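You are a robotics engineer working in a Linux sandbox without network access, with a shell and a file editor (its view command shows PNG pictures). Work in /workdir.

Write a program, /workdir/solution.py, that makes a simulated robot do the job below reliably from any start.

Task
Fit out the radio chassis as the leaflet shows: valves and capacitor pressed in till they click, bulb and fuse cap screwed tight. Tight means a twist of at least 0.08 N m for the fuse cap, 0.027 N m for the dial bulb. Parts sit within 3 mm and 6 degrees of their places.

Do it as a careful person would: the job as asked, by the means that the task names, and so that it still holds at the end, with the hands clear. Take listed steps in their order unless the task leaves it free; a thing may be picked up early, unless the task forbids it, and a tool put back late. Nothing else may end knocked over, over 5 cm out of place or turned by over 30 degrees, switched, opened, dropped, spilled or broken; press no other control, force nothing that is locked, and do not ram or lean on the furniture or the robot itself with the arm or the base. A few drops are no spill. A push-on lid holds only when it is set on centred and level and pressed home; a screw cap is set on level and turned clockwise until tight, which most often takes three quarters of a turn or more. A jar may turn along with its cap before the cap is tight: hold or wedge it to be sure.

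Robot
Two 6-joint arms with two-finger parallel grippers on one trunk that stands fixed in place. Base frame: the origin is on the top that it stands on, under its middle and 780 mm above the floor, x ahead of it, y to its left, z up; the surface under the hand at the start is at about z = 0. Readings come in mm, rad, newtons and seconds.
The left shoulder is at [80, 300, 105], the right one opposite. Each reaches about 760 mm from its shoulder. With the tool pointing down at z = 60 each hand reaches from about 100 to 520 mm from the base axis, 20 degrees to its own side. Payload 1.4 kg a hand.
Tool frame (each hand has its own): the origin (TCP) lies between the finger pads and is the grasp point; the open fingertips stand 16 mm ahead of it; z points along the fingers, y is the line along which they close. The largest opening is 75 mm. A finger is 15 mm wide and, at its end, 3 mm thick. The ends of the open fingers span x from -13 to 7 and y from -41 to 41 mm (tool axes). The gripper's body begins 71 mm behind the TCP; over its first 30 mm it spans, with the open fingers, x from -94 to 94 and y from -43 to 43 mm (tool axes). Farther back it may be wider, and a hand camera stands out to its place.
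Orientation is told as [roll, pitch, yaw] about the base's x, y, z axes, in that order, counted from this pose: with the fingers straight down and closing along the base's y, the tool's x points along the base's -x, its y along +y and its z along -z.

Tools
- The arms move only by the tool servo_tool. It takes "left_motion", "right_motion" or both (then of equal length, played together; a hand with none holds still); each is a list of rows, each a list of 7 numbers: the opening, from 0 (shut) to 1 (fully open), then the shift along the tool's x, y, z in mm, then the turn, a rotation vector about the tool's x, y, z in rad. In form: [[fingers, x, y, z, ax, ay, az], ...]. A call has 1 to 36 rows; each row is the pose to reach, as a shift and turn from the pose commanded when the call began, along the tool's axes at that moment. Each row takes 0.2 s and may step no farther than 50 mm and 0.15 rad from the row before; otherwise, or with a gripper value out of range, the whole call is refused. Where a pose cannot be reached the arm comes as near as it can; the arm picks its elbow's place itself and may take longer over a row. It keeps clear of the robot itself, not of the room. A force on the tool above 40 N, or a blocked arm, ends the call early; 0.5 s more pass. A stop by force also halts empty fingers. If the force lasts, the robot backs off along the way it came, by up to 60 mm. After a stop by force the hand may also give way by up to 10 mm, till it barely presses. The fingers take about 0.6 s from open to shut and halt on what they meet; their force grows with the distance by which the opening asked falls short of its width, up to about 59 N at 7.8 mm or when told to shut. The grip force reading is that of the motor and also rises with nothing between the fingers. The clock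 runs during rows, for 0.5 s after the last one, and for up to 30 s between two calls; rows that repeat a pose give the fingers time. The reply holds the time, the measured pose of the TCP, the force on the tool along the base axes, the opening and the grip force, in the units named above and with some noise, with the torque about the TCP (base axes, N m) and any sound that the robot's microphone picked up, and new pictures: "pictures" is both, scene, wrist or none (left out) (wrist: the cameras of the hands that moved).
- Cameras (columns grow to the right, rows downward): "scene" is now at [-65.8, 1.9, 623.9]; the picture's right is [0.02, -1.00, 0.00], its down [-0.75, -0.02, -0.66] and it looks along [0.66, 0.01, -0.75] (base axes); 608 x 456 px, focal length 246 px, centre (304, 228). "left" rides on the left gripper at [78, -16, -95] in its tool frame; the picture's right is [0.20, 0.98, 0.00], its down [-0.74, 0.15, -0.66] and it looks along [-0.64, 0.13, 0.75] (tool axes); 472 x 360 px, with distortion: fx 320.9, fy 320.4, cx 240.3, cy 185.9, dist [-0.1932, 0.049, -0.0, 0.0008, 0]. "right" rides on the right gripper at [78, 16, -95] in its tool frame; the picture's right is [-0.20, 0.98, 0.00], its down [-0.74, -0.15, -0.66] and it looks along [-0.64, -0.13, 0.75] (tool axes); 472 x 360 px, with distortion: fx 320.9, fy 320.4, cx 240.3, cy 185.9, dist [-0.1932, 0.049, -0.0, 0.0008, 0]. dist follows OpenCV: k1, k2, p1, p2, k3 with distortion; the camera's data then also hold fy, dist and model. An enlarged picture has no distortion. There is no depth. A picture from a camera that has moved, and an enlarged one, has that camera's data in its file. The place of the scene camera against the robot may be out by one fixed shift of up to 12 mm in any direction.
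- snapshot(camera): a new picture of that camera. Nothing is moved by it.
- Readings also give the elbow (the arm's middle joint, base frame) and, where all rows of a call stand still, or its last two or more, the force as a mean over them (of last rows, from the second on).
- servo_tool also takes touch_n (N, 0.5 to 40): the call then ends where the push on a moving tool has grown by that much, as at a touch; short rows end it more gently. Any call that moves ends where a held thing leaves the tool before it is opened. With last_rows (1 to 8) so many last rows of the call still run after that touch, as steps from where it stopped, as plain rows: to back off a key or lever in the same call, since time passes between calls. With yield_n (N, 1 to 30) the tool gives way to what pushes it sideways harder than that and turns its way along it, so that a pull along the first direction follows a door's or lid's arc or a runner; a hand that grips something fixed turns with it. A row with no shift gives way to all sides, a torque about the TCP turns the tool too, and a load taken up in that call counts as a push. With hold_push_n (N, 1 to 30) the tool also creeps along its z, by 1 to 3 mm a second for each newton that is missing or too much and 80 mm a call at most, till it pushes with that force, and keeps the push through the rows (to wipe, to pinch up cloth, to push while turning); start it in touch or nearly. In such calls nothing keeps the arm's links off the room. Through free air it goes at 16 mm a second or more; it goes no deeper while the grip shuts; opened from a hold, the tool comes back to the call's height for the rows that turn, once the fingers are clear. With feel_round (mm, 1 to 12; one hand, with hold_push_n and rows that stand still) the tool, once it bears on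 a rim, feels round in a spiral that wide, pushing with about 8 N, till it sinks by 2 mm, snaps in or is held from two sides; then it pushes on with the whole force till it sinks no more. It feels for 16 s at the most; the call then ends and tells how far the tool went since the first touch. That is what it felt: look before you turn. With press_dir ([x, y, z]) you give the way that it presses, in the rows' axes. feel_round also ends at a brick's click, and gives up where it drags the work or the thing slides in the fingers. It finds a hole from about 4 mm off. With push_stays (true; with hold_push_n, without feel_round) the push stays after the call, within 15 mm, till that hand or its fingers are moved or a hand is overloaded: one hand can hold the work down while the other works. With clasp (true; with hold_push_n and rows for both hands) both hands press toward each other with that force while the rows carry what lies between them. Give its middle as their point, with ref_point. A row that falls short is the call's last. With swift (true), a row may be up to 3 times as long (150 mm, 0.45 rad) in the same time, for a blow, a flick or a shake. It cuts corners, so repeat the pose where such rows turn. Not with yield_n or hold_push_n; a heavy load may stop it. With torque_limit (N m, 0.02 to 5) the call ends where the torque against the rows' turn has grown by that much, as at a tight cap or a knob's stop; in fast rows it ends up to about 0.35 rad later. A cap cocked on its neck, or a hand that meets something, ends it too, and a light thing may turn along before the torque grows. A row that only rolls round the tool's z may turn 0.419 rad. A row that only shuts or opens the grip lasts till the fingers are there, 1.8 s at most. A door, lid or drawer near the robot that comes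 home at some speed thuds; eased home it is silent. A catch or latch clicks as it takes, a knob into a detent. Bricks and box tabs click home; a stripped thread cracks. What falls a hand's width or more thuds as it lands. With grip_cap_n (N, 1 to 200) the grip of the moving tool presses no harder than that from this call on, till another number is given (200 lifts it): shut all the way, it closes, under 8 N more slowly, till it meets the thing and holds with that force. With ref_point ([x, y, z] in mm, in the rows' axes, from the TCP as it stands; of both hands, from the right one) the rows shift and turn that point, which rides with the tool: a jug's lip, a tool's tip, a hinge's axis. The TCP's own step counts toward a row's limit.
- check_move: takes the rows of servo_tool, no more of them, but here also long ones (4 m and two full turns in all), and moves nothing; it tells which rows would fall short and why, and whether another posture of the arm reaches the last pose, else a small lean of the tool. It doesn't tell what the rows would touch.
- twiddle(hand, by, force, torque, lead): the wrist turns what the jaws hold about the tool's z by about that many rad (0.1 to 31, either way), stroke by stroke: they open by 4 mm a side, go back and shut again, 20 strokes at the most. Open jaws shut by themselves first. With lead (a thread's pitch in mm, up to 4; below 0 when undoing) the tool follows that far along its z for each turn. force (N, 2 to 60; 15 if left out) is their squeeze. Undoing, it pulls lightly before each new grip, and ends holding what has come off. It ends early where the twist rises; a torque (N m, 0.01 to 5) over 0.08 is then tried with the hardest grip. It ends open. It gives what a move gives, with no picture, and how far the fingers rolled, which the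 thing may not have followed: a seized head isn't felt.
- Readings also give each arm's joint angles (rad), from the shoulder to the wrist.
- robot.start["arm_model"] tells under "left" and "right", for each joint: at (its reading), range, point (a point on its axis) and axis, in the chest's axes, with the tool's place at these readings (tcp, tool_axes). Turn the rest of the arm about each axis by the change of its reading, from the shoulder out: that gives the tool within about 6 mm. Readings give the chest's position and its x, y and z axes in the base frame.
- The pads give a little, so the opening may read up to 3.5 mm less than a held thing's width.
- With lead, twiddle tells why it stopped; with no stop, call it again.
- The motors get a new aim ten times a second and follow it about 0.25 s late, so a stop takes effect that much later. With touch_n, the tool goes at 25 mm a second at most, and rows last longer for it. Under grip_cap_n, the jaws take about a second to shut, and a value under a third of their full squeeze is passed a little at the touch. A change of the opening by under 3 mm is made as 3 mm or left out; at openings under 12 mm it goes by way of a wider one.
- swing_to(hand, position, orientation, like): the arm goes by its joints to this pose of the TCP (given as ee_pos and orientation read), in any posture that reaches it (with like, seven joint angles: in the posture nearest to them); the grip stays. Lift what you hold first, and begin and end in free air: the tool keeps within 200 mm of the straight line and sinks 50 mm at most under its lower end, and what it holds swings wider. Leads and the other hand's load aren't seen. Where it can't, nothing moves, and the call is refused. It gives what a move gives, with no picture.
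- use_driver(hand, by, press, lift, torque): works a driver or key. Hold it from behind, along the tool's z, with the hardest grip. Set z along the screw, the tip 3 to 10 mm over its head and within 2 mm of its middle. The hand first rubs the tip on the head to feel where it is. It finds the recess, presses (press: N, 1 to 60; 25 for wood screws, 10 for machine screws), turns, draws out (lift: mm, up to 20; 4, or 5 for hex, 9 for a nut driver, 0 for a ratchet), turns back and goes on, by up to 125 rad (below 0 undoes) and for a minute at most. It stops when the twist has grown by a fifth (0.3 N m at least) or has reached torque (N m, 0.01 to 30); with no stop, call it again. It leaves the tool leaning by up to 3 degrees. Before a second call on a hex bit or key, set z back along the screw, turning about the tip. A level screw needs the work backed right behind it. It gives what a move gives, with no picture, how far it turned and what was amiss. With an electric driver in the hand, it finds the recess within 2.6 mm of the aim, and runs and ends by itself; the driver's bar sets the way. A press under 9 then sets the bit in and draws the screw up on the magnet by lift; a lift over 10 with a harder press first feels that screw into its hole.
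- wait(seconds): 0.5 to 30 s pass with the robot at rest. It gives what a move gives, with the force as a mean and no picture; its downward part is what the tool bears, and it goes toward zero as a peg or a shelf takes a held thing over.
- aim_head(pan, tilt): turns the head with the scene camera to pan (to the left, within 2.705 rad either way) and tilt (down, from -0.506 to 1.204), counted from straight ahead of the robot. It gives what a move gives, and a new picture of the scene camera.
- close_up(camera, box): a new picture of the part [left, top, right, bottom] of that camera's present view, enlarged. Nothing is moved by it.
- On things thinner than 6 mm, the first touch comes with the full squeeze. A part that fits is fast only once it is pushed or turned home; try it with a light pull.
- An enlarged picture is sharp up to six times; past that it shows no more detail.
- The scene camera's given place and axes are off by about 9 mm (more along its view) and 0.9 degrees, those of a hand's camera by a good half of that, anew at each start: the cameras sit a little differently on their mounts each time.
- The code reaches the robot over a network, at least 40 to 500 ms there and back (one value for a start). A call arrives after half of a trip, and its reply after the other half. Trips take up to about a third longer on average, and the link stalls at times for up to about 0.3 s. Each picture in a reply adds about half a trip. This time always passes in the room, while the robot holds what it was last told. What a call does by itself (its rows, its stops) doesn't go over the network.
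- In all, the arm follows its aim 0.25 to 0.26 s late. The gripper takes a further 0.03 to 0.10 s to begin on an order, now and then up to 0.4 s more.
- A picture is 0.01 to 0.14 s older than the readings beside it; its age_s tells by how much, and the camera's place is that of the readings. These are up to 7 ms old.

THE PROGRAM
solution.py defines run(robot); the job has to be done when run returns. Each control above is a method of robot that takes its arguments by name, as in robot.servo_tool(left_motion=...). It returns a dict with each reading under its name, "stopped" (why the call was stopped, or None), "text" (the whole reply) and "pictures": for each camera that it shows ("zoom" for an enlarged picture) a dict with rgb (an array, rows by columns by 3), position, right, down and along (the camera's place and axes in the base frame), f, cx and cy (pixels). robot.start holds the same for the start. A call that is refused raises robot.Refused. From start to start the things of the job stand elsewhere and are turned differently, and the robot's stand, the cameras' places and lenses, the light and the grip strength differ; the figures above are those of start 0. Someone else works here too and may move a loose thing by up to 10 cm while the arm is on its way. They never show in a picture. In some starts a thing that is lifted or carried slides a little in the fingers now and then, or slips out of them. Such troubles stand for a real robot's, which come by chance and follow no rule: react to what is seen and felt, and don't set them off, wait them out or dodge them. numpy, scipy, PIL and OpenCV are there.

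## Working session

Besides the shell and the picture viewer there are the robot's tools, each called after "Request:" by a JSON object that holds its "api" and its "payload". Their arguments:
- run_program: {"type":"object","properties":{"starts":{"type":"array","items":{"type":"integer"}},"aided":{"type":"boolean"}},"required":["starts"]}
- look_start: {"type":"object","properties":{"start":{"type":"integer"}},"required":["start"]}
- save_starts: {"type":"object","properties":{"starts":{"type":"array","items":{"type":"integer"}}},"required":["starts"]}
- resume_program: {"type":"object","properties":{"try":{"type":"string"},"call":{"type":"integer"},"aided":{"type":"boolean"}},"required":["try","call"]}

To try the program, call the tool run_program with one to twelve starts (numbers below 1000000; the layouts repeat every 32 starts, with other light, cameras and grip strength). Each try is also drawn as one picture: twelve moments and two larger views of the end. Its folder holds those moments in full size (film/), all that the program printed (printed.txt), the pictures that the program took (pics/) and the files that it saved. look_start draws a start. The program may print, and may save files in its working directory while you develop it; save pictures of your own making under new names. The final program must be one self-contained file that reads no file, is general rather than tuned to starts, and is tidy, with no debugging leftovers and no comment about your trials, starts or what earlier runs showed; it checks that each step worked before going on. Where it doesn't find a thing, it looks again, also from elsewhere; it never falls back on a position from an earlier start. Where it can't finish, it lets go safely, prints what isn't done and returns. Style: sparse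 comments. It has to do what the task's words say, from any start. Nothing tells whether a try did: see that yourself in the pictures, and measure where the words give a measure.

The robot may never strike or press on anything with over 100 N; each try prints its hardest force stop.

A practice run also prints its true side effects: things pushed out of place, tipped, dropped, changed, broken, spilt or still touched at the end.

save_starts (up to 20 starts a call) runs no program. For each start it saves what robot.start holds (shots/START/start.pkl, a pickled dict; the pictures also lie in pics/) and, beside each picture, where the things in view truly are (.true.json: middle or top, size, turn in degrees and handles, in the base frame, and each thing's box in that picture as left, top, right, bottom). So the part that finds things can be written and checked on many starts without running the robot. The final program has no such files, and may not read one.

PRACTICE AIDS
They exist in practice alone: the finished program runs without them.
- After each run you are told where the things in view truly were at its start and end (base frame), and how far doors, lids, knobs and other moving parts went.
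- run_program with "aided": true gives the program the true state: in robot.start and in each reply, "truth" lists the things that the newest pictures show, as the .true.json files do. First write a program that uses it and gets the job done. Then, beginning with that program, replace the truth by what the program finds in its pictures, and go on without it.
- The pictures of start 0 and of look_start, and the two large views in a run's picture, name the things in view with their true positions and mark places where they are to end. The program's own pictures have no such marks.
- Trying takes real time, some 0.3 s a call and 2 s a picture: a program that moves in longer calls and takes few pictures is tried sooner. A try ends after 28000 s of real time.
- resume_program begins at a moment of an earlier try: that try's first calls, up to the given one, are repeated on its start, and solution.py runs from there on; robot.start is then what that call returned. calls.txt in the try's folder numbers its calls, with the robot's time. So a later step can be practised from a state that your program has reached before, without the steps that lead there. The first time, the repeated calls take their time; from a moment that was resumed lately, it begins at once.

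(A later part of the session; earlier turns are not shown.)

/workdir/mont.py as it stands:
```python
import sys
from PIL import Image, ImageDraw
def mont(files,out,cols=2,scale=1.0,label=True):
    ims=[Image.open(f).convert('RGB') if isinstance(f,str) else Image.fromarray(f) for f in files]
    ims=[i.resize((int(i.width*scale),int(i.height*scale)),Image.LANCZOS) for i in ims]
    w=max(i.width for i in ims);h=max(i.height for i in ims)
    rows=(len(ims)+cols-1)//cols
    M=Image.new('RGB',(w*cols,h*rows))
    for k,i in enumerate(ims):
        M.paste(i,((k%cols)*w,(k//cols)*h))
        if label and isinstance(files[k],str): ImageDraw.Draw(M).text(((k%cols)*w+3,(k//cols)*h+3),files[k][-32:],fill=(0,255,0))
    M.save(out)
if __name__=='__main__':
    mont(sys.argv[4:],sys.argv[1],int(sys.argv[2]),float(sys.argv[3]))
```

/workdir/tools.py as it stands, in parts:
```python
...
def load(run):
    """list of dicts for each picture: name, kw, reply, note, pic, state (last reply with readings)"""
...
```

```bash
cd /workdir && cat src/plan.py src/find.py
```

```text
# ---------------------------------------------------------------- planning

class Part:
    def __init__(self, kind, T):
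        self.kind, self.T, self.socket, self.level = kind, T, None, 3
        self.origin, self.likeness = self.middle, None

    @property
    def middle(self):
        return (self.T @ self.kind.middle)[:3, 3]


def route(arm, goal, solids, held=None):
    """Joint angles to pass on the way to the goal."""
    solids = solids + FLOORS
    start, opening = arm.q, max(arm.opening, 0 if held else arm.grip * FULL)
    ends = arm.gaps(np.array([start, goal]), opening, solids, held, 16)
    tips = arm.tool_at(np.array([start, goal]))[:, :3, 3]
    weights, known = np.array([1, 1.5, 1, 0.5, 0.3, 0.2]), {}

    def free(a, b, slope):
        key = (a.tobytes(), b.tobytes(), slope)
        if key not in known:
            q = np.linspace(a, b, int(np.abs((b - a) * [1, 1, 1, 0.7, 0.5, 0.3]).max() / 0.025) + 2)
            away = np.linalg.norm(arm.tool_at(q)[:, None, :3, 3] - tips, axis=-1)
            need = np.minimum(15, (np.minimum(ends, 4) - 1.5 + slope * away).min(1))
            known[key] = np.all(arm.gaps(q, opening, solids, held, 16) >= need)
        return known[key]

    def raised(q, up, back):
        return np.clip(q + [0, -up - 0.75 * back, back, 0, 0, 0], arm.lo + 0.1, arm.hi - 0.1) if up or back else q

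    def length(path):
        return np.linalg.norm(np.diff(path, axis=0) * weights, axis=1).sum()

    lifts = [(0, 0), (0.08, 0), (0.18, 0), (0.3, 0), (0.45, 0), (0.15, 0.25), (0.35, 0.35), (0.6, 0.5), (0.1, -0.25), (0.2, -0.5)]
    for path in sorted(([start, raised(start, *a), raised(goal, *b), goal] for a in lifts for b in lifts), key=length):
        if all(free(path[k], path[k + 1], 0.15) for k in (0, 2, 1)):
            return path[1:]
    rng, trees = np.random.default_rng(0), [[[start]], [[goal]]]
    for k in range(600):
        aim = rng.normal((start, goal)[k % 2], 0.3 / weights ** 0.5) if k % 4 < 2 else rng.uniform(arm.lo, arm.hi)
        tree, other = trees[k % 2], trees[1 - k % 2]
        branch = min(tree, key=lambda b: length([b[-1], aim]))
        q = branch[-1] + (np.clip(aim, arm.lo + 0.1, arm.hi - 0.1) - branch[-1]) * rng.uniform(0.1, 0.6)
        if free(branch[-1], q, 0.05):
            tree.append(branch + [q])
            back = min(other, key=lambda b: length([b[-1], q]))
            if free(q, back[-1], 0.05):
                return (tree[-1] + back[::-1])[::1 - 2 * (k % 2)][1:]
    raise Trouble('no way for the %s arm' % arm.hand)


def floor_at(x, y):
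    on_board = (np.abs(x) < BOARD_BOX[1][0]) & (np.abs(y) < BOARD_BOX[1][1])
    return np.where((np.abs(x) < BODY[1][0]) & (np.abs(y) < BODY[1][1]), PLATE, np.where(on_board, BOARD, 0))


def resting(kind, x, y, yaw, tilt):
    """The part's pose with its middle over this spot, just touching the floor."""
    T = about(2, yaw) @ about(1, tilt) @ inv(kind.middle)
    return shift([x, y, floor_at(x, y) - apply(T, kind.block.points)[:, 2].min()]) @ T


def alike(kind, A, B, distance, angle):
    return np.linalg.norm(((A - B) @ kind.middle)[:3, 3]) < distance and angle_between(A[:3, 2], B[:3, 2]) < angle


def aligned(kind, T, like):
    """The pose T, turned about the part's axis to be as near as may be to the other."""
    R = T[:3, :3].T @ like[:3, :3]
    spin = np.arctan2(R[1, 0] - R[0, 1], R[0, 0] + R[1, 1])
    return T @ about(2, np.round(spin / (np.pi / 2)) * np.pi / 2 if kind.square else spin)


def hold_of(height, tilt, depth):
    """The part's pose in the hand: gripped at this height, the tool tilted off its axis, so far toward the tips."""
    return shift([0, 0, depth]) @ about(1, np.pi + np.radians(tilt)) @ shift([0, 0, -height])


def pinched(kind, hold):
    """The hold once the fingers have centred the part between them."""
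    height = apply(inv(hold), [0, 0, 6])[2]
    level = about(1, np.arctan2(hold[0, 2], hold[2, 2]))
    return aligned(kind, shift(apply(hold, height * UP) * [1, 0, 1]) @ level @ shift(-height * UP), hold)


def grip_width(kind, hold):
    return kind.width(apply(inv(hold), [0, 0, 6])[2])


def cost_of(arm, stations, solids):
    """For alternatives that each pass the stations (tool poses, opening), how awkward they are."""
    angles = [arm.joints_for(T) for T, _ in stations]
    room = np.min([arm.room(q) for q in angles], 0)
    cost = np.where(room > 0.04, 2 * np.maximum(0, 1 - room / 0.3) ** 2 + 0.25 * np.abs(angles[0][:, 4:]).sum(1), np.inf)
    gap = np.full(len(cost), 12.0)
    for q, (_, opening) in zip(angles, stations):
        ok = np.isfinite(cost) & (gap > 0)
        if ok.any():
            gap[ok] = np.minimum(gap[ok], arm.gaps(q[ok], opening, solids, floors=FLOORS))
    return np.where(gap > 0, cost + 5 * (1 - gap / 12) ** 2, np.inf)


def reach_costs(arm, kind, places, holds, solids, rise=30, taking=True):
    """For each place of the part and each hold, the cost and the tool pose of the best way round to stand."""
    upright = abs(places[0][2, 2]) > 0.8
    spins = np.arange(0, 6.28, np.pi / (2 if kind.square else 12 if upright else 18))
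    if kind.square and taking and not upright:
        spins = (spins[:, None] + [-0.3, -0.15, 0, 0.15, 0.3]).ravel()
    tools = np.array(places)[:, None, None] @ about(2, spins) @ inv(np.array(holds))[:, None]
    cost = np.full(tools.shape[:3], np.inf)
    widths = np.ceil([grip_width(kind, hold) for hold in holds])
    for width in set(widths):
        chosen = (tools[..., 2, 2] < -0.2) & (np.abs(tools[..., 2, 1]) < 0.6) & (widths == width)[:, None]
        T, free, back = tools[chosen], width + (10 if taking else 7), 50 if taking else 30
        if len(T):
            stations = [(T @ shift([0, 0, -share * back]), free) for share in (0, 0.5, 1)] + [(shift(rise * UP) @ T, width)]
            cost[chosen] = (12 if kind.square else 5) * np.abs(T[:, 2, 1]) + cost_of(arm, stations, solids)
    return cost.min(2), np.take_along_axis(tools, cost.argmin(2)[..., None, None, None], 2)[:, :, 0]


class Move:
    """One carry: the arm takes the part with the tool at pick, and brings it within so many carries of its seat."""

    def __init__(self, cost, arm, hold, pick, level):
        self.cost, self.arm, self.hold, self.pick, self.level = cost, arm, hold, pick, level


class Plan:
    """The way of one part to its seat: laid anew, stood up and set in, as far as these are needed."""

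    HOP = 2.5

    def __init__(self, arms, part, seat, solids):
        self.arms, self.part, self.kind, self.seat, self.solids = arms, part, part.kind, seat, solids
        self.stages = {}

    def holds(self, tilts, heights, depths):
        """Holds with their drawbacks."""
        chosen = [(h, t, d) for t in tilts for h in heights for d in depths]
        return (np.array([hold_of(*c) for c in chosen]),
                np.array([0.4 * list(heights).index(h) + 0.15 * (d - 6) + (0.04 * abs(t - 18) if abs(t) < 45 else 0) for h, t, d in chosen]))

    def spots(self, room, count):
        xy = [(x, y) for x in np.arange(-270, -139, 32) for y in np.arange(-330, 331, 33)]
        xy += [(x, s * y) for x in (-70, -25, 20, 65) for y in (225, 275, 325) for s in (1, -1)]
        P = np.array([[x, y, floor_at(x, y) + 10] for x, y in xy], np.float32)
        gap = np.min([solid.distance(P) for solid in self.solids], 0)
        gap = np.minimum(gap, np.abs((np.abs(P[:, :2]) - BOARD_BOX[1][:2]).max(1)) + 18)
        cost = np.linalg.norm(P - self.part.origin, axis=1) / 200 + np.hypot(P[:, 0] + 170, P[:, 1]) / 100 - np.minimum(gap, 110) / 30
        chosen = []
        for k in np.argsort(cost):
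            if gap[k] > room and len(chosen) < count and all(np.hypot(*np.subtract(xy[k], c)) > 40 for c in chosen):
                chosen.append(xy[k])
        return chosen

    def stage(self, level):
        """The poses that are so many carries from the seat, and what the rest of the way costs from each."""
        kind = self.kind
        if level == 0:
            return [self.seat], np.zeros(1)
        if level not in self.stages:
            if level == 1:
                spots = PLATE_SPOTS if kind.length < 40 else self.spots(40, 16)
                poses = [resting(kind, x, y, yaw, 0) for x, y in spots for yaw in ((0, 0.5, 1) if kind.square else (0,))]
                holds, drawbacks = self.holds([10, 20, 30, 40], kind.grips, [6])
            else:
                poses = [resting(kind, x, y, yaw, np.pi / 2) for x, y in self.spots(kind.length / 2 + 25, 6)
                         for yaw in np.arange(0, 6.28, np.pi / 4)]
                holds, drawbacks = self.holds([-48, 55, 62, 70], kind.grips[:1], [9 if kind.radius > 10 else 13])
            poses = [T for T in poses if not alike(kind, T, self.part.T, 20, 0.4)]
            rest = np.full(len(poses), np.inf if self.seat is not None or level > 1 else 0)
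            for arm in self.arms if poses and np.isinf(rest).all() else []:
                onward = self.puts(arm, holds, level - 1)[0].min(0, initial=np.inf) + drawbacks
                ok = np.isfinite(onward)
                if ok.any():
                    rest = np.minimum(rest, (reach_costs(arm, kind, poses, holds[ok], self.solids)[0] + onward[ok]).min(1) + self.HOP)
            keep = np.flatnonzero(np.isfinite(rest))
            self.stages[level] = [poses[k] for k in keep], rest[keep]
        return self.stages[level]

    def puts(self, arm, holds, level):
        """For each pose of that stage and each hold, the cost from there on and the tool's pose."""
        poses, rest = self.stage(level)
        if not poses:
            return np.zeros((0, len(holds))), None
        cost, tools = reach_costs(arm, self.kind, poses, holds, self.solids, 30 if level else self.kind.rise, False)
        return cost + rest[:, None], tools

    def best_put(self, arm, hold, levels):
        """Where to take the part as it now sits in the hand: the stage, the part's pose and the tool's."""
        for level in levels:
            cost, tools = self.puts(arm, [hold], level)
            if np.isfinite(cost).any():
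                return level, self.stage(level)[0][cost.argmin()], tools[cost.argmin(), 0]
        raise Trouble('no place to set the %s down' % self.kind.name)

    def first_move(self, enough):
        """The best first carry; one that leads farther from the seat than `enough` only if there is no other."""
        kind, best, T = self.kind, None, self.part.T
        tilts = np.r_[-125, -110, -100:-75:10, -70, -62, -55, -48, -40:45:10, 48, 55, 62, 70, 80:105:10, 110, 125]
        heights = kind.grips + ([kind.length / 2] if abs(T[2, 2]) < 0.8 and kind.width(kind.length / 2) > 2 * kind.radius - 0.5 else [])
        depths = [6] if abs(T[2, 2]) > 0.8 and kind.length > 40 else [6, 9, 11.5, 13]
        holds, drawbacks = self.holds(tilts, heights, depths)
        each = len(heights) * len(depths)
        picks = [[a[0] for a in reach_costs(arm, kind, [T], holds, self.solids)] for arm in self.arms]
        for level, fitting in enumerate([(tilts >= 0) & (tilts <= 40), np.abs(tilts) <= 80, np.abs(tilts) > 45]):
            if (level == 0 and (self.seat is None or T[2, 2] < 0.8)) or (best and (best.cost < 5 + 3 * level or level > enough)):
                continue
            for arm, (taking, tools) in zip(self.arms, picks):
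                taking = np.where(np.repeat(fitting, each), taking + drawbacks, np.inf)
                order = np.argsort(taking, kind='stable')
                order = [k for k in order if np.isfinite(taking[k])]
                if level:
                    order = [k for i, k in enumerate(order) if sum(j // each == k // each for j in order[:i]) < 3 - level]
                if order:
                    cost = self.puts(arm, holds[order], level)[0].min(0, initial=np.inf) + taking[order]
                    if cost.min() < (best.cost if best else np.inf):
                        k = order[cost.argmin()]
                        best = Move(cost.min(), arm, holds[k], tools[k], level)
        return best


# ---------------------------------------------------------------- finding the parts

AREA = ([-280, -520], [230, 520])


def grid(lo, hi, step):
    return np.stack(np.meshgrid(*(np.arange(a, b + 1e-6, step) for a, b in zip(lo, hi)), indexing='ij'), -1).reshape(-1, len(lo))


def board_hue(views):
    """The board's colour in these views of one camera; all other colours are told against it."""
    P = grid([-110, -370, BOARD], [110, 370, BOARD], 8)
    found = []
    for view in views:
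        uv = view.project(P)
        seen = view.shows(uv) & ~hidden(P, view.T[:3, 3], view.covers + FURNITURE, 3)
        found.append(view.lookup(view.hues(), uv[seen]))
    return np.median(np.vstack(found), 0)


def prepare(view, hue):
    """Sorts the pixels by colour, and notes how far the view reaches at each."""
    hues = view.hues() - hue.astype(np.float32)
    warmth, redness = hues[..., 1], hues[..., 2]
    maps = [np.min([np.minimum(hues[..., k] - lo, hi - hues[..., k]) / soft for k, ((lo, hi), soft) in
                    enumerate(zip(ranges, (0.3, 0.08, 0.08)))], 0) for ranges in COLOURS.values()]
    view.colours = np.stack([(255 * np.clip(m + 0.5, 0, 1)).astype(np.uint8) for m in maps], -1)
    view.bare = (warmth > -0.09) & (warmth < 0.55) & (np.abs(redness + 0.15 * warmth) < 0.11) & (hues[..., 0] > -1.0)
    rays = view.rays(grid([0.5, 0.5], [view.h, view.w], 2)[:, ::-1]) * view.f / 0.55
    share = np.ones(len(rays))
    for block, T in FURNITURE:
        share = np.minimum(share, block.entry(apply(inv(T), view.T[:3, 3]), rays @ T[:3, :3], 2))
    view.depth = cv2.resize((share * view.f / 0.55).reshape(-1, (view.w + 1) // 2).astype(np.int16), (view.w, view.h),
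                            interpolation=cv2.INTER_NEAREST)
    for block, T in view.covers:
        blank(view, block, T, 5)
    return view


def prepared(views):
    hue = board_hue(views)
    return [prepare(view, hue) for view in views]


def blank(view, block, T, border):
    """Takes what the body covers out of the view."""
    P = apply(inv(view.T) @ T, block.points)
    if P[:, 2].max() > 20:
        outline = [cv2.convexHull(np.round(view.pixels(np.maximum(P, [-np.inf, -np.inf, 5]))).astype(np.int32))]
        cv2.fillPoly(view.depth, outline, 0)
        cv2.polylines(view.depth, outline, True, 0, 2 * border)


class Stencil:
    """A few points of a kind's contour for each side from which it may be seen, to try many poses at once."""

    POINTS, SPOTS = 56, 10
    made = {}

    def __init__(self, kind):
        self.kind, found = kind, []
        for rise in np.radians(np.arange(-85, 90, 10)):
            for turn in np.radians(np.arange(-37.5, 45, 15) if kind.square else [0]):
                eye = apply(kind.middle @ about(2, turn) @ about(1, -rise), [400, 0, 0])
                P, tangent = kind.contour(eye, 1.0)
                order = np.cumsum(np.linalg.norm(np.cross(tangent, unit(eye - P)), axis=1))
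                chosen = np.searchsorted(order, (np.arange(self.POINTS) + 0.5) / self.POINTS * order[-1])
                found.append([P[chosen], tangent[chosen]])
        self.contours = np.array(found, np.float32)
        self.heights = (np.arange(self.SPOTS) + 0.5) / self.SPOTS * kind.length
        self.radii = np.interp(self.heights, *np.array(kind.outline).T)

    @classmethod
    def of(cls, kind):
        if kind not in cls.made:
            cls.made[kind] = cls(kind)
        return cls.made[kind]

    def tally(self, poses, view, edges):
        """For each pose, the sums of colour matches, of their weights, of edge matches and of theirs."""
        kind, T = self.kind, (inv(view.T) @ poses).astype(np.float32)
        eye = unit(np.einsum('kij,ki->kj', T[:, :3, :3], -apply(T, kind.middle[:3, 3])))
        rise, bearing = np.arcsin(eye[:, 2]), np.arctan2(eye[:, 1], eye[:, 0])
        across = unit(np.cross(T[:, :3, 3], T[:, :3, 2]))[:, None] * (-1) ** np.arange(self.SPOTS)[:, None]
        axis = T[:, None, :3, 3] + self.heights[:, None] * T[:, None, :3, 2]
        met = self.heights + self.radii * np.tan(rise)[:, None]
        colour = kind.colours[np.searchsorted(kind.borders, met)]
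        row, column, weight = self.places(view, axis + 0.4 * self.radii[:, None] * across, kind.radius)
        if 'metal' == list(COLOURS)[kind.colours[-1]]:
            # upright sides mirror the table
            weight = weight * np.where((poses[:, 2:3, 2] > 0.7) & (met < kind.length), 0.05, 1)
        inside = view.colours[row, column, colour]
        row, column, clear = self.places(view, axis + (kind.radius * (1 + 0.3 * kind.square) + 4) * across, kind.radius)
        sums = [((inside - 0.7 * clear * view.colours[row, column, colour]) * weight).mean(1) / 255, weight.mean(1)]
        if not edges:
            return sums + [0 * rise, 0 * rise]
        index, turn = np.clip(np.degrees(rise) / 10 + 9, 0, 17).astype(int), bearing
        if kind.square:
            turn = np.round(bearing / (np.pi / 2)) * np.pi / 2
            index = 6 * index + np.clip(np.degrees(bearing - turn) / 15 + 3, 0, 5).astype(int)
        P, tangent = np.moveaxis(self.contours[index] @ np.swapaxes(T[:, :3, :3] @ about(2, turn)[:, :3, :3].astype(np.float32), 1, 2)[:, None], 1, 0)
        P = P + T[:, None, :3, 3]
        d = tangent[..., :2] * P[..., 2:] - P[..., :2] * tangent[..., 2:]
        k = np.round(np.arctan2(d[..., 0], -d[..., 1]) * 12 / np.pi).astype(int) % 12
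        row, column, weight = self.places(view, P, 4)
        return sums + [(view.oriented(2)[row, column, k] * weight).mean(1) / 255, weight.mean(1)]

    @staticmethod
    def places(view, P, slack):
        uv = view.pixels(P)
        row, column = (np.clip(uv[..., k] + 0.5, 0, size - 1).astype(int) for k, size in ((1, view.h), (0, view.w)))
        return row, column, (view.shows(uv) & (P[..., 2] > 30) & (P[..., 2] < view.depth[row, column] + slack)).astype(np.float32)

    def match(self, poses, views, edges=True):
        """How well the colours and the edges agree with each pose, in 0..1, and how many views' worth show it."""
        sums, middles = np.zeros((4, len(poses))), apply(poses, self.kind.middle[:3, 3])
        for view in views:
            P = apply(inv(view.T), middles)
            near = np.flatnonzero(view.shows(view.pixels(P), -20) & (P[:, 2] > 30) & (P[:, 2] < view.f / 0.5))
            for chunk in np.array_split(near, len(near) // 2000 + 1) if len(near) else []:
                sums[:, chunk] += self.tally(poses[chunk], view, edges)
        return (sums[0] + 0.03) / (sums[1] + 0.15), (sums[2] + 0.06) / (sums[3] + 0.3), sums[3 if edges else 1]

    def score(self, poses, views):
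        colour, edge, _ = self.match(poses, views)
        return 0.35 * colour + 0.65 * edge

    def climb(self, T, views):
        """The best pose round about, and its score."""
        rng, spread = np.random.default_rng(0), leeway(self.kind, T)
        for scale in (1, 0.6, 0.35, 0.2):
            poses = displaced(self.kind, T, np.vstack([np.zeros(6), rng.normal(size=(120, 6)) * spread * scale]), np.eye(3))
            score = self.score(poses, views)
            T = poses[score.argmax()]
        return T, score.max()


def flipped(kind, T):
    return T @ kind.middle @ about(0, np.pi) @ inv(kind.middle)


def leeway(kind, T):
    """How a resting part may differ from a rough pose."""
    if abs(T[2, 2]) > 0.8:
        return np.array([3, 3, 0.8, 0.005, 0.005, 0.2])
    ends = apply(T, [[x, y, z] for x in (-12, 12) for y in (-12, 12) for z in (-5, kind.length + 5)])
    floors = floor_at(ends[:, 0], ends[:, 1])
    return np.array([3, 3, 1, 0.03, 0.03, 0.12] if floors.min() == floors.max() < PLATE else [3, 3, 4, 0.15, 0.15, 0.12])


def candidates(kind, views, solids, count):
    """The likeliest resting poses of a part of this kind."""
    stencil, xy = Stencil.of(kind), grid(*AREA, 4.0)
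    spots = np.c_[xy, floor_at(*xy.T)]
    found = []
    for tilt, turns in [(0, np.arange(0, 1.57, 0.26) if kind.square else [0]), (np.pi / 2, np.arange(0, 6.28, np.pi / 15))]:
        height = kind.radius if tilt else kind.length / 2
        shapes = shift(height * UP) @ about(2, np.array(turns, float)) @ about(1, tilt) @ inv(kind.middle)
        probes = [shift(spots) @ shape for shape in shapes[::8]]
        seeds = spots[np.max([stencil.match(poses, views, False)[0] for poses in probes], 0) > 0.35]
        seeds = seeds[np.min([solid.distance((seeds + height * UP).astype(np.float32)) for solid in solids], 0) > kind.radius - 7]
        if not len(seeds):
            continue
        scores = np.array([stencil.score(shift(seeds) @ shape, views) for shape in shapes])
        for _ in range(count):
            turn, k = np.unravel_index(scores.argmax(), scores.shape)
            if scores[turn, k] > 0.35:
                T = shift(seeds[k]) @ shapes[turn]
                found += [stencil.climb(way, views) for way in ([T, flipped(kind, T)] if tilt else [T])]
            scores[:, np.linalg.norm(seeds - seeds[k], axis=1) < 15] = 0
    return sorted(found, key=lambda f: -f[1])


def appraise(kind, T, views, bodies):
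    """Fits a rough pose to the views that show it; gives the pose and how far above the usual it scores."""
    stencil = Stencil.of(kind)
    views = [view for view in views if stencil.match(T[None], [view])[2][0] > 0.4]
    if not views:
        return T, -1.0
    T = fit_part(kind, T, views, leeway(kind, T), [2, 1, 0.6], bodies).T
    fits = [fit_part(kind, T, [view], np.r_[1, 1, 0.5, [0.01] * 3], [1, 0.6], bodies) for view in views]
    fine = np.average([fit.score for fit in fits], weights=[fit.count + 1 for fit in fits])
    return T, (fine + stencil.score(T[None], views)[0]) / 2 - kind.usual


def search(views, known):
    """Finds the whole kit in the views, first where the known parts were."""
    wanted, parts, bodies, solids = list(KIT), [], FURNITURE + COLLARS[-2:], list(BULK)

    def accept(part):
        parts.append(part)
        wanted.remove(part.kind)
        bodies.append((part.kind.block, part.T))
        solids.append(part.kind.solid(part.T))
        for view in views:
            blank(view, *bodies[-1], 1)

    def fits_in(kind, T):
        balls = kind.balls()
        return kind in wanted and clearance([(apply(T, balls[:, :3])[None], balls[:, 3])], solids, 0)[0] > -7.5

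    def sift(pool, least):
        pool = [(kind, *appraise(kind, T, views, bodies)) for kind, T in pool]
        while pool := [entry for entry in pool if entry[2] > -0.2 and fits_in(*entry[:2])]:
            kind, T, merit = max(pool, key=lambda entry: entry[2] + entry[0].radius * entry[0].length / 20000)
            if merit < least:
                break
            accept(Part(kind, T))
            parts[-1].merit = merit  # DEV
            pool = [(k, *appraise(k, P, views, bodies)) if np.linalg.norm((P - T)[:3, 3]) < 130 and fits_in(k, P) else (k, P, m)
                    for k, P, m in pool]

    for part in known:
        if floor_at(*part.T[:2, 3]) == PLATE:
            accept(part)
    sift([(part.kind, part.T) for part in known if part not in parts], -0.08)
    for _ in range(2):
        pool = []
        for kind in [kind for kind in KINDS if kind in wanted]:
            found = [f for f in candidates(kind, views, solids, 4 + 2 * wanted.count(kind)) if fits_in(kind, f[0])]
            pool += [(kind, T) for T, score in found[:3 + 3 * wanted.count(kind)] if score > kind.usual - 0.15]
        sift(pool, -0.13)
    return parts


class Clutter:
    """Whatever else stands on the table: the room that no view shows bare table through."""

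    LO, HI, STEP = np.array([-250, -700, 2.5]), np.array([290, 650, 163]), 5.0

    def __init__(self, views, feet):
        shape = ((self.HI - self.LO) // self.STEP + 1).astype(int)
        free, foreign = np.zeros((2, *shape), np.uint8)
        xy = grid(self.LO[:2], self.HI[:2], self.STEP)
        bare = [cv2.morphologyEx(view.bare.astype(np.uint8), cv2.MORPH_OPEN, np.ones((3, 3))) > 0 for view in views]

        def votes(view, mask, z):
            P = apply(inv(view.T), np.c_[xy, np.full(len(xy), z)])
            row, column, seen = Stencil.places(view, P, 0)
            return (mask[row, column] & (seen > 0)).reshape(shape[:2])

        _, labels, stats, _ = cv2.connectedComponentsWithStats((sum(votes(v, b, 0) for v, b in zip(views, bare)) > 1).astype(np.uint8))
        top = np.zeros(shape[:2], np.uint8)
        cv2.fillPoly(top, [cv2.convexHull(cv2.findNonZero((labels == 1 + stats[1:, 4].argmax()).astype(np.uint8)))], 1)
        for view, mask in zip(views, bare):
            ends = view.on_plane(grid([0, 0], [view.h - 1, view.w - 1], 1)[:, ::-1], 0).reshape(view.h, view.w, 3)
            cells = np.clip((ends[..., :2] - self.LO[:2]) / self.STEP + 0.5, 0, shape[:2] - 1).astype(int)
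            strange = ~mask & (top[cells[..., 0], cells[..., 1]] > 0) & (view.depth >= view.depth.max())
            for k in range(shape[2]):
                free[..., k] += votes(view, mask, self.LO[2] + k * self.STEP)
                foreign[..., k] += votes(view, strange, self.LO[2] + k * self.STEP)
        taken = (foreign > 1) & (foreign > 4 * free)
        # what is low on the board is shadow
        taken[..., :6] = np.where((floor_at(*xy.T) > 0).reshape(shape[0], -1, 1), taken[..., 2:7].all(2, keepdims=True), taken[..., :6])
        taken &= (np.linalg.norm(xy[:, None] - feet, axis=2).min(1) > 120).reshape(shape[0], -1, 1)
        taken = ndimage.binary_opening(np.logical_and.accumulate(taken, 2), np.ones((2, 2, 1)))
        self.heights = taken.sum(2) * self.STEP
        self.field = (ndimage.distance_transform_edt(~taken, self.STEP) - self.STEP / 2).astype(np.float32)
        self.give = 0.0

    def distance(self, P):
        inside = np.clip(P, self.LO, self.HI - 1)
        near = ndimage.map_coordinates(self.field, np.moveaxis((inside - self.LO) / self.STEP, -1, 0), order=1, mode='nearest')
        return near + np.linalg.norm(P - inside, axis=-1) + self.give
```

```bash
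cd /workdir && cat n.sh; cat tools.py | head -40; awk '$1>=150 && $1<=262' runs/019_start34/notes.txt | cut -c1-230
```

```text
#!/bin/sh
# n.sh run pattern : notes of a run
grep -E "${2:-.}" runs/$1/notes.txt | sed -e 's/stopped in row //' -e 's/ (right hand)//' -e 's/ (left hand)//' -e 's/  */ /g' | cut -c1-${W:-230}
import pickle,glob,json,os,sys
import numpy as np,cv2
from PIL import Image
from mont import mont
np.set_printoptions(precision=2,suppress=True,linewidth=200)
def load(run):
    """list of dicts for each picture: name, kw, reply, note, pic, state (last reply with readings)"""
    if not os.path.isdir(run): run='runs/'+run
    log=pickle.load(open(run+'/log.pkl','rb'))
    files=sorted(glob.glob(run+'/pics/*.png'),key=lambda f:(int(os.path.basename(f).split('_')[0]),f))
    groups={}
    for f in files: groups.setdefault(int(os.path.basename(f).split('_')[0]),[]).append(f)
    groups=[groups[k] for k in sorted(groups)]
    out=[];g=0;state=None
    for i,(name,kw,r,note) in enumerate(log):
        if 'left_ee_pos' in r: state=r
        if r['pictures']:
            for f in groups[g]:
                c=os.path.basename(f)[:-4].split('_')[1]
                out.append(dict(i=i,name=name,kw=kw,reply=r,note=note,cam=kw.get('camera',c),file=f,meta=r['pictures'][c],state=state))
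            g+=1
    return log,out
def pic(e):
    return dict(e['meta'],rgb=np.array(Image.open(e['file']).convert('RGB')))
154 stroke 119.52 dz -1.01  | F [0.5, 0.7, 3.2] M [-0.15, -0.05, 0.04] o 14.6 g 18  
160 stroke 119.45 dz -1.21  | F [5.3, 0.8, 7.3] M [-0.14, 0.01, 0.04] o 14.9 g 18  
166 stroke 119.24 dz -1.74  | F [3.7, 0.4, 8.1] M [-0.09, -0.05, 0.03] o 14.6 g 18  
172 stroke 119.24 dz -1.47  | F [3.7, 0.5, 4.3] M [0.03, -0.01, 0.05] o 14.9 g 18  
178 stroke 119.23 dz -1.5  | F [-1.1, -0.3, 0.8] M [-0.02, -0.06, 0.1] o 14.6 g 18  
184 stroke 7.21 dz 0.09  | F [4.3, 1.9, 3.6] M [-0.01, 0.08, -0.05] o 14.6 g 19 stopped in row 3 (right hand): the torque grew by the amount asked 
189 stroke 3.27 dz -0.06  | F [3.3, 2.2, 2.4] M [-0.01, 0.01, -0.12] o 14.6 g 18 stopped in row 3 (right hand): the torque grew by the amount asked 
195 sight 0.67 787 [ 0.65  0.01 -0.02]
195 EXAMINE 0.92 46 [ 0.54 -0.04 -1.41] [-0.01  0.02] true [-0.8  1.  -0.5] 146.0 0
195 DONE bulb bulb t 452 real 894 cpu 113 MB 309
198 move fuse right level 0 cost 4.0 tilt 30 for fuse
200 confirm fuse 0.67 73 flip 3.61 moved [ 0.31 -1.02  0.56] 0.09
202 at [-0.07 -0.05  0.25] | F [0.6, 0.2, 2.2] M [0.01, 0.09, -0.02] o 24.5 g 0  
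205 hold 0.71 75 slid [-0.42  0.09 -0.74] 0.3 | F [-0.2, -0.4, -1.9] M [0.0, -0.04, 0.04] o 11.8 g 59  
207 hold 0.68 74 slid [-0.12 -0.23  0.46] 0.24 | F [-4.7, -1.8, -1.9] M [0.03, -0.01, 0.0] o 11.8 g 59  
209 sight 0.81 415 [ 0.25 -1.1   1.15]
209 hold 0.68 74 slid [-0.14 -0.09  0.32] 0.23 | F [-4.7, -1.8, -1.9] M [0.03, -0.01, 0.0] o 11.8 g 59  
209 FOOT [ 1.47 -0.85 35.9 ] [-0.    0.01] true [-1.  -0.1 36.5] -79.0 0
212 sight 0.77 389 [-0.41  1.34 -0.47]
212 hold 0.73 74 slid [ 0.21  0.09 -0.35] 0.4 | F [3.5, 0.6, 1.9] M [-0.04, 0.03, -0.02] o 11.8 g 59  
212 FOOT [-2.02 -0.34 26.46] [0.02 0.  ] true [-4.   0.9 26.5] -79.0 1
218 sight 0.73 337 [ 0.42 -0.72  0.2 ]
218 hold 0.77 56 slid [ 0.42  0.01 -0.28] 0.7 | F [-1.8, -1.1, 4.2] M [0.0, 0.11, 0.06] o 11.8 g 59  
218 FOOT [ 0.39  0.14 14.86] [-0.   -0.01] true [-1.   0.9 15.5] -79.0 2
219 sink 7 [ 0.57 -0.85  7.29] | F [-0.9, -0.4, 12.4] M [-0.02, 0.18, -0.14] o 11.8 g 59  
221 sight 0.74 317 [-0.17  0.77  0.7 ]
221 hold 0.71 35 slid [ 0.44 -0.01 -0.27] 0.67 | F [-0.9, -0.4, 12.4] M [-0.02, 0.18, -0.14] o 11.8 g 59  
221 FOOT [ 0.02 -0.26  8.  ] [ 0. -0.] true [-1.   0.9  8.5] -80.0 2
222 sink 11 [ 0.16 -0.02 -1.13] | F [-3.1, 0.2, 14.3] M [0.01, 0.25, -0.13] o 11.8 g 59  
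224 sight 0.73 287 [ 0.13 -0.13  0.1 ]
224 hold 0.73 24 slid [ 0.08  0.32 -4.52] 14.18 | F [-3.1, 0.2, 14.3] M [0.01, 0.25, -0.13] o 11.8 g 59  
224 FOOT [-2.14 -0.42  2.76] [0.24 0.06] true [-1.   0.9 -0.5] -80.0 1
225 sink 15 [0.14 0.23 1.58] | F [-9.4, -1.2, 18.5] M [-0.02, 0.02, -0.12] o 11.5 g 59  
227 sight 0.73 290 [-0.18  0.1   1.21]
227 hold 0.59 21 slid [ 1.05 -0.13  0.59] 0.76 | F [-9.4, -1.2, 18.5] M [-0.02, 0.02, -0.12] o 11.5 g 59  
227 FOOT [-0.43  0.06  1.75] [0.24 0.06] true [-1.   0.9 -0.5] -82.0 1
228 sink 19 [ 0.06  0.12 -1.36] | F [-7.7, -0.5, 22.0] M [-0.14, 0.09, -0.13] o 11.5 g 59  
230 sight 0.72 286 [0.09 0.   3.02]
230 hold 0.63 22 slid [-2.96  0.05 -7.42] 2.05 | F [-7.7, -0.5, 22.0] M [-0.14, 0.09, -0.13] o 11.5 g 59  
230 FOOT [-1.21 -0.08  9.51] [0.19 0.05] true [ 0.   0.9 -0.5] -84.0 1
231 sink 23 [0.02 0.19 8.24] | F [-10.3, -1.6, 26.8] M [0.0, 0.15, -0.12] o 11.5 g 59  
233 sight 0.72 287 [-0.14 -0.1   1.22]
233 hold 0.62 22 slid [ 0.84 -0.1   0.46] 0.47 | F [-10.3, -1.6, 26.8] M [0.0, 0.15, -0.12] o 11.5 g 59  
233 FOOT [-0.39 -0.16  8.62] [0.17 0.05] true [ 0.   0.9 -0.5] -86.0 2
238 sight 0.37 432 [-0.52  0.18  1.25]
238 TROUBLE the right hand cannot make out the chassis
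```

```bash
cd /workdir && awk '$1>=225 && $1<=345' runs/019_start42/notes.txt | cut -c1-250; ls runs/019_start42 | grep -v '^d0' | head -20
```

```text
225 sink 7 [ 1.51 -0.6  -2.32] | F [-6.3, 0.0, 10.8] M [-0.04, -0.01, -0.14] o 11.7 g 55  
227 sight 0.8 312 [-0.29  0.89  0.99]
227 hold 0.8 24 slid [ 0.17  0.45 -4.53] 15.03 | F [-6.3, 0.0, 10.8] M [-0.04, -0.01, -0.14] o 11.7 g 55  
227 FOOT [-1.2   0.05  2.43] [0.24 0.06] true [-1.   0.9 -0.5] -47.0 0
228 sink 11 [-0.55  0.27  1.76] | F [-4.9, -0.3, 17.6] M [0.0, 0.08, -0.15] o 11.7 g 56  
230 sight 0.81 303 [-0.15 -0.08  0.62]
230 hold 0.75 25 slid [-2.12  0.23  3.16] 1.01 | F [-4.9, -0.3, 17.6] M [0.0, 0.08, -0.15] o 11.7 g 56  
230 FOOT [2.65 1.25 0.9 ] [0.25 0.05] true [ 0.   0.9 -0.5] -47.0 1
231 sink 15 [3.77 1.85 0.73] | F [-9.0, -2.2, 18.3] M [0.15, 0.04, -0.18] o 11.7 g 56  
233 sight 0.81 290 [ 0.02 -0.47  0.27]
233 hold 0.57 25 slid [ 0.82 -0.36  0.72] 0.6 | F [-9.0, -2.2, 18.3] M [0.15, 0.04, -0.18] o 11.7 g 56  
233 FOOT [ 3.62  0.99 -0.04] [0.23 0.06] true [ 0.   0.9 -0.5] -47.0 3
238 sight 0.81 442 [-0.01  0.53 -2.07]
238 EXAMINE 0.77 59 [ 0.11  0.08 -0.52] [-0.01  0.  ] true [ 0.   0.9 -0.5] -46.0 3
238 DONE fuse fuse t 461 real 1025 cpu 123 MB 299
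241 move fuse cap right level 0 cost 0.3 tilt 20 for fuse
243 confirm fuse cap 0.9 121 flip -17.43 moved [-0.63 -2.96 -0.04] 0.52
245 at [-0.15 -0.46 -0.41] | F [-0.4, -0.4, 1.6] M [0.05, 0.03, -0.03] o 37.8 g 0  
248 hold 0.89 78 slid [-1.97 -0.26 -0.62] 0.47 | F [-0.4, 0.1, -2.3] M [-0.05, -0.03, 0.0] o 25.4 g 56  
250 hold 0.83 74 slid [-0.14 -0.02 -0.01] 0.29 | F [5.4, 1.2, 2.4] M [-0.06, 0.02, -0.07] o 25.4 g 56  
252 sight 0.9 418 [-0.1 -0.3 -0.6]
252 hold 0.83 74 slid [-0.17  0.02  0.32] 0.13 | F [5.4, 1.2, 2.4] M [-0.06, 0.02, -0.07] o 25.4 g 56  
252 FOOT [-2.38 -0.13 51.97] [0. 0.] true [-5.   0.9 53.5] 1.0 1
256 sight 0.87 349 [ 0.46 -0.37  0.45]
256 hold 0.84 74 slid [ 0.16 -0.02 -0.18] 0.16 | F [3.9, 0.7, 1.9] M [-0.06, 0.02, -0.01] o 25.4 g 56  
256 FOOT [ 0.7   0.36 28.23] [-0.  0.] true [-2.   0.9 30.5] 1.0 1
262 sight 0.89 295 [0.5  0.19 0.87]
262 hold 0.78 74 slid [-0.04 -0.01 -0.24] 0.62 | F [-3.3, -1.1, 2.5] M [-0.02, -0.03, -0.01] o 25.4 g 56  
262 FOOT [ 4.51 -0.09 18.07] [-0.03 -0.  ] true [ 1.   0.9 19.5] 1.0 1
265 sight 0.89 301 [ 0.79 -0.87 -0.3 ]
265 hold 0.79 74 slid [ 0.22 -0.   -0.11] 0.94 | F [4.6, -0.2, 5.8] M [0.22, 0.18, 0.01] o 25.4 g 56  
265 FOOT [ 1.68  0.32 15.93] [-0.02 -0.  ] true [-2.   0.9 17.5] 1.0 0
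270 sight 0.89 427 [-0.4   1.26 -0.58]
270 EXAMINE 0.86 120 [ 0.84  0.22 16.03] [-0.02 -0.  ] true [-2.   0.9 17.5] 1.0 0
273 sight 0.76 866 [ 1.62 -0.66  0.17]
277 stroke 119.44 dz -1.15  | F [6.8, 1.7, 5.0] M [-0.11, 0.34, 0.06] o 25.7 g 26  
283 stroke 119.47 dz -1.24  | F [-1.9, 0.7, 1.5] M [-0.21, -0.04, 0.11] o 25.7 g 27  
289 stroke 119.35 dz -1.35  | F [-2.0, 0.8, 3.1] M [-0.24, 0.15, 0.07] o 25.7 g 27  
295 stroke 119.55 dz -1.43  | F [2.8, 0.4, 8.6] M [-0.11, 0.23, 0.06] o 25.7 g 27  
301 stroke 119.5 dz -1.08  | F [-8.5, -2.1, 0.2] M [-0.05, -0.23, 0.05] o 25.7 g 28  
307 stroke 119.28 dz -1.06  | F [3.1, 0.1, 7.8] M [-0.11, 0.01, 0.06] o 25.7 g 28  
313 stroke 119.45 dz -1.36  | F [-6.5, -0.9, -0.5] M [0.03, -0.25, 0.11] o 25.7 g 27  
319 stroke 119.25 dz -0.99  | F [-0.4, 0.2, 3.7] M [-0.16, 0.17, 0.05] o 25.7 g 28  
325 stroke 118.22 dz -1.05  | F [4.8, 0.5, 5.2] M [-0.14, 0.15, 0.25] o 25.7 g 28  
327 TROUBLE row 1 steps farther than a row can; nothing moved
calls.txt
d1015_confirm.jpg
d1020_hold.jpg
d1022_hold.jpg
d1027_hold.jpg
d1031_hold.jpg
d1033_hold.jpg
d1083_confirm.jpg
d1088_hold.jpg
d1090_hold.jpg
d1092_hold.jpg
d1094_hold.jpg
d1099_hold.jpg
d1148_confirm.jpg
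d1153_hold.jpg
d1156_hold.jpg
d1161_hold.jpg
d1212_confirm.jpg
d1217_hold.jpg
d1220_hold.jpg
```

```bash
cd /workdir && cat > dump.py <<'E'
import sys,pickle,numpy as np
np.set_printoptions(precision=1,suppress=True,linewidth=250)
run,a,b=sys.argv[1],int(sys.argv[2]),int(sys.argv[3])
log=pickle.load(open('runs/%s/log.pkl'%run,'rb'))
for i in range(a,min(b+1,len(log))):
    name,kw,r,_=log[i]
    h='left' if 'left_motion' in kw else 'right' if 'right_motion' in kw else None
    s='%d %s'%(i,name)
    if h:
        rows=np.array(kw[h+'_motion']); o={k:v for k,v in kw.items() if not k.endswith('motion') and k!='press_dir'}
        s+=' %s n%d last %s %s -> p %s o %s op %.1f F %s M %s %s'%(h[0],len(rows),np.round(rows[-1],2).tolist(),o,r[h+'_ee_pos'],np.round(np.degrees(r[h+'_orientation']),0).tolist(),r[h+'_opening'],r[h+'_contact_force'],r[h+'_torque'],(r['stopped'] or '')[:200])
        s+=' '.join(l for l in r['text'].splitlines() if l.startswith('heard'))
    else: s+=' '+kw.get('camera','')
    t=r.get('truth') or []
    if r.get('pictures'):
        for o in t:
            if o['name']=='radio chassis' or (len(sys.argv)>4 and sys.argv[4] in o['name']): s+=' | %s %s %s'%(o['name'],o['centre'],o['yaw'])
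    print(s)
E
./py dump.py 019_start34 218 240; echo; ./py dump.py 019_start42 318 334
```

```text
218 close_up right | radio chassis [383.0, -80.0, 59.0] -90.0
219 servo_tool r n24 last [0.0, -0.0, 0.0, 0.0, 0.0, -0.0, 0.0] {'hold_push_n': 7} -> p [431.6, -216.7, 103.6] o [-3.0, -32.0, 17.0] op 11.8 F [-0.9, -0.4, 12.4] M [-0.02, 0.18, -0.14] 
220 close_up right | radio chassis [383.0, -80.0, 59.0] -90.0
221 close_up right | radio chassis [383.0, -80.0, 59.0] -90.0
222 servo_tool r n24 last [0.0, 0.0, -0.0, -0.0, 0.0, -0.0, 0.0] {'hold_push_n': 11} -> p [431.7, -216.2, 94.5] o [-3.0, -32.0, 17.0] op 11.8 F [-3.1, 0.2, 14.3] M [0.01, 0.25, -0.13] 
223 close_up right | radio chassis [384.0, -80.0, 59.0] -90.0
224 close_up right | radio chassis [384.0, -80.0, 59.0] -90.0
225 servo_tool r n24 last [0.0, 0.0, 0.0, 0.0, 0.0, 0.0, 0.0] {'hold_push_n': 15} -> p [433.5, -215.6, 93.3] o [-3.0, -33.0, 17.0] op 11.5 F [-9.4, -1.2, 18.5] M [-0.02, 0.02, -0.12] 
226 close_up right | radio chassis [384.0, -80.0, 59.0] -90.0
227 close_up right | radio chassis [384.0, -80.0, 59.0] -90.0
228 servo_tool r n24 last [0.0, 0.0, 0.0, 0.0, 0.0, 0.0, 0.0] {'hold_push_n': 19} -> p [433.8, -215.4, 90.2] o [-4.0, -33.0, 17.0] op 11.5 F [-7.7, -0.5, 22.0] M [-0.14, 0.09, -0.13] 
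229 close_up right | radio chassis [384.0, -80.0, 59.0] -90.0
230 close_up right | radio chassis [384.0, -80.0, 59.0] -90.0
231 servo_tool r n24 last [0.0, 0.0, -0.0, -0.0, 0.0, 0.0, 0.0] {'hold_push_n': 23} -> p [434.7, -215.2, 88.9] o [-4.0, -34.0, 17.0] op 11.5 F [-10.3, -1.6, 26.8] M [0.0, 0.15, -0.12] 
232 close_up right | radio chassis [384.0, -80.0, 59.0] -90.0
233 close_up right | radio chassis [384.0, -80.0, 59.0] -90.0
234 servo_tool r n6 last [0.0, 0.0, 0.0, 0.0, 0.0, 0.0, 0.0] {'hold_push_n': 1} -> p [435.9, -215.1, 95.1] o [-3.0, -33.0, 18.0] op 11.8 F [-5.8, -1.8, 1.7] M [0.08, -0.16, -0.02] 
235 servo_tool r n3 last [0.28, 0.0, 0.0, 0.0, 0.0, 0.0, 0.0] {} -> p [435.6, -214.2, 95.2] o [-3.0, -33.0, 18.0] op 20.5 F [-5.0, -0.7, 2.1] M [-0.04, -0.07, -0.04] 
236 servo_tool r n8 last [0.28, -0.01, -2.48, -49.97, 0.0, 0.0, -0.0] {} -> p [406.7, -223.4, 133.5] o [-3.0, -32.0, 18.0] op 20.5 F [-0.1, 0.0, -1.7] M [-0.02, -0.07, -0.05] 
237 close_up right | radio chassis [384.0, -80.0, 59.0] -90.0
238 close_up right | radio chassis [384.0, -80.0, 59.0] -90.0
239 servo_tool r n11 last [0.28, 57.96, -128.57, -246.57, 0.39, -0.15, 0.48] {} -> p [268.8, -388.9, 318.8] o [-5.0, -43.0, -16.0] op 20.5 F [1.4, -1.0, 2.5] M [0.01, -0.01, 0.02] 
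240 close_up scene | radio chassis [384.0, -80.0, 59.0] -90.0

318 servo_tool r n1 last [0.0, 0.0, 0.0, 0.0, 0.0, 0.0, 0.0] {'grip_cap_n': 30} -> p [436.9, -213.1, 95.3] o [-1.0, -9.0, 78.0] op 25.7 F [-5.9, -1.7, -0.7] M [0.01, -0.05, 0.01] 
319 servo_tool r n24 last [0.0, 1.88, 4.02, 3.33, 0.37, 0.02, 2.06] {'torque_limit': 0.16} -> p [433.2, -214.4, 93.7] o [-1.0, -12.0, -41.0] op 25.7 F [-0.4, 0.2, 3.7] M [-0.16, 0.17, 0.05] 
320 servo_tool r n1 last [0.48, 0.0, 0.0, 0.0, 0.0, 0.0, 0.0] {} -> p [433.4, -213.7, 92.7] o [-1.0, -12.0, -41.0] op 35.9 F [-2.6, -0.2, 0.0] M [-0.05, -0.05, 0.03] 
321 servo_tool r n10 last [0.48, -1.62, 0.14, -1.14, -0.18, -0.0, -1.02] {} -> p [431.8, -215.4, 93.2] o [-1.0, -10.0, 17.0] op 35.9 F [-0.4, 0.3, 0.7] M [-0.06, 0.02, -0.04] 
322 servo_tool r n10 last [0.48, -5.35, 0.24, -0.31, -0.17, -0.02, -1.06] {} -> p [438.4, -214.1, 94.9] o [-2.0, -9.0, 78.0] op 35.9 F [2.4, 0.9, 0.6] M [-0.07, 0.04, -0.02] 
323 servo_tool r n1 last [0.48, 0.02, 1.76, 0.83, -0.0, -0.0, 0.0] {} -> p [435.6, -212.8, 92.4] o [-1.0, -9.0, 79.0] op 35.9 F [0.9, -0.6, 0.1] M [-0.07, 0.04, -0.07] 
324 servo_tool r n1 last [0.0, 0.0, 0.0, 0.0, 0.0, 0.0, 0.0] {'grip_cap_n': 30} -> p [437.1, -212.4, 93.4] o [-1.0, -9.0, 79.0] op 25.7 F [-6.0, -1.3, -0.1] M [0.15, 0.08, -0.04] 
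325 servo_tool r n24 last [0.0, 2.98, 3.52, 3.16, 0.37, 0.02, 2.06] {'torque_limit': 0.16} -> p [433.3, -214.6, 91.7] o [-1.0, -12.0, -40.0] op 25.7 F [4.8, 0.5, 5.2] M [-0.14, 0.15, 0.25] 
326 servo_tool r n1 last [0.48, 0.0, 0.0, 0.0, 0.0, 0.0, 0.0] {} -> p [433.5, -214.8, 92.1] o [-1.0, -12.0, -39.0] op 35.5 F [0.0, 1.0, 0.0] M [-0.02, -0.02, 0.05] 
327 servo_tool r n11 last [0.48, -0.98, 0.9, -1.55, -0.19, 0.0, -1.02] {} -> p [433.6, -214.3, 91.7] o [-1.0, -10.0, 18.0] op 35.5 F [-0.2, -0.6, -0.3] M [-0.08, 0.01, -0.08] 
328 servo_tool r n14 last [0.48, 145.83, -122.62, -250.53, 0.3, -0.54, 0.54] {} -> p [294.6, -384.4, 316.4] o [-3.0, -43.0, -15.0] op 35.5 F [0.5, -0.1, 0.8] M [-0.06, -0.1, 0.06] 
329 close_up scene | radio chassis [383.0, -80.0, 59.0] -90.0
330 close_up scene | radio chassis [383.0, -80.0, 59.0] -90.0
331 servo_tool l n13 last [1.0, 230.54, -268.42, -44.12, 0.43, 1.1, -0.14] {} -> p [209.2, 58.3, 197.0] o [-27.0, 17.0, 17.0] op 74.9 F [-1.6, 2.6, -2.5] M [-0.02, -0.08, -0.04] 
332 close_up left | radio chassis [383.0, -80.0, 59.0] -90.0
333 servo_tool l n11 last [1.0, -35.33, 71.14, -12.16, -0.19, -0.53, -0.82] {} -> p [214.7, 129.9, 167.3] o [-6.0, 1.0, 71.0] op 74.9 F [1.2, -1.3, 1.0] M [-0.06, -0.02, -0.02] 
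334 close_up left | radio chassis [383.0, -80.0, 59.0] -90.0
```

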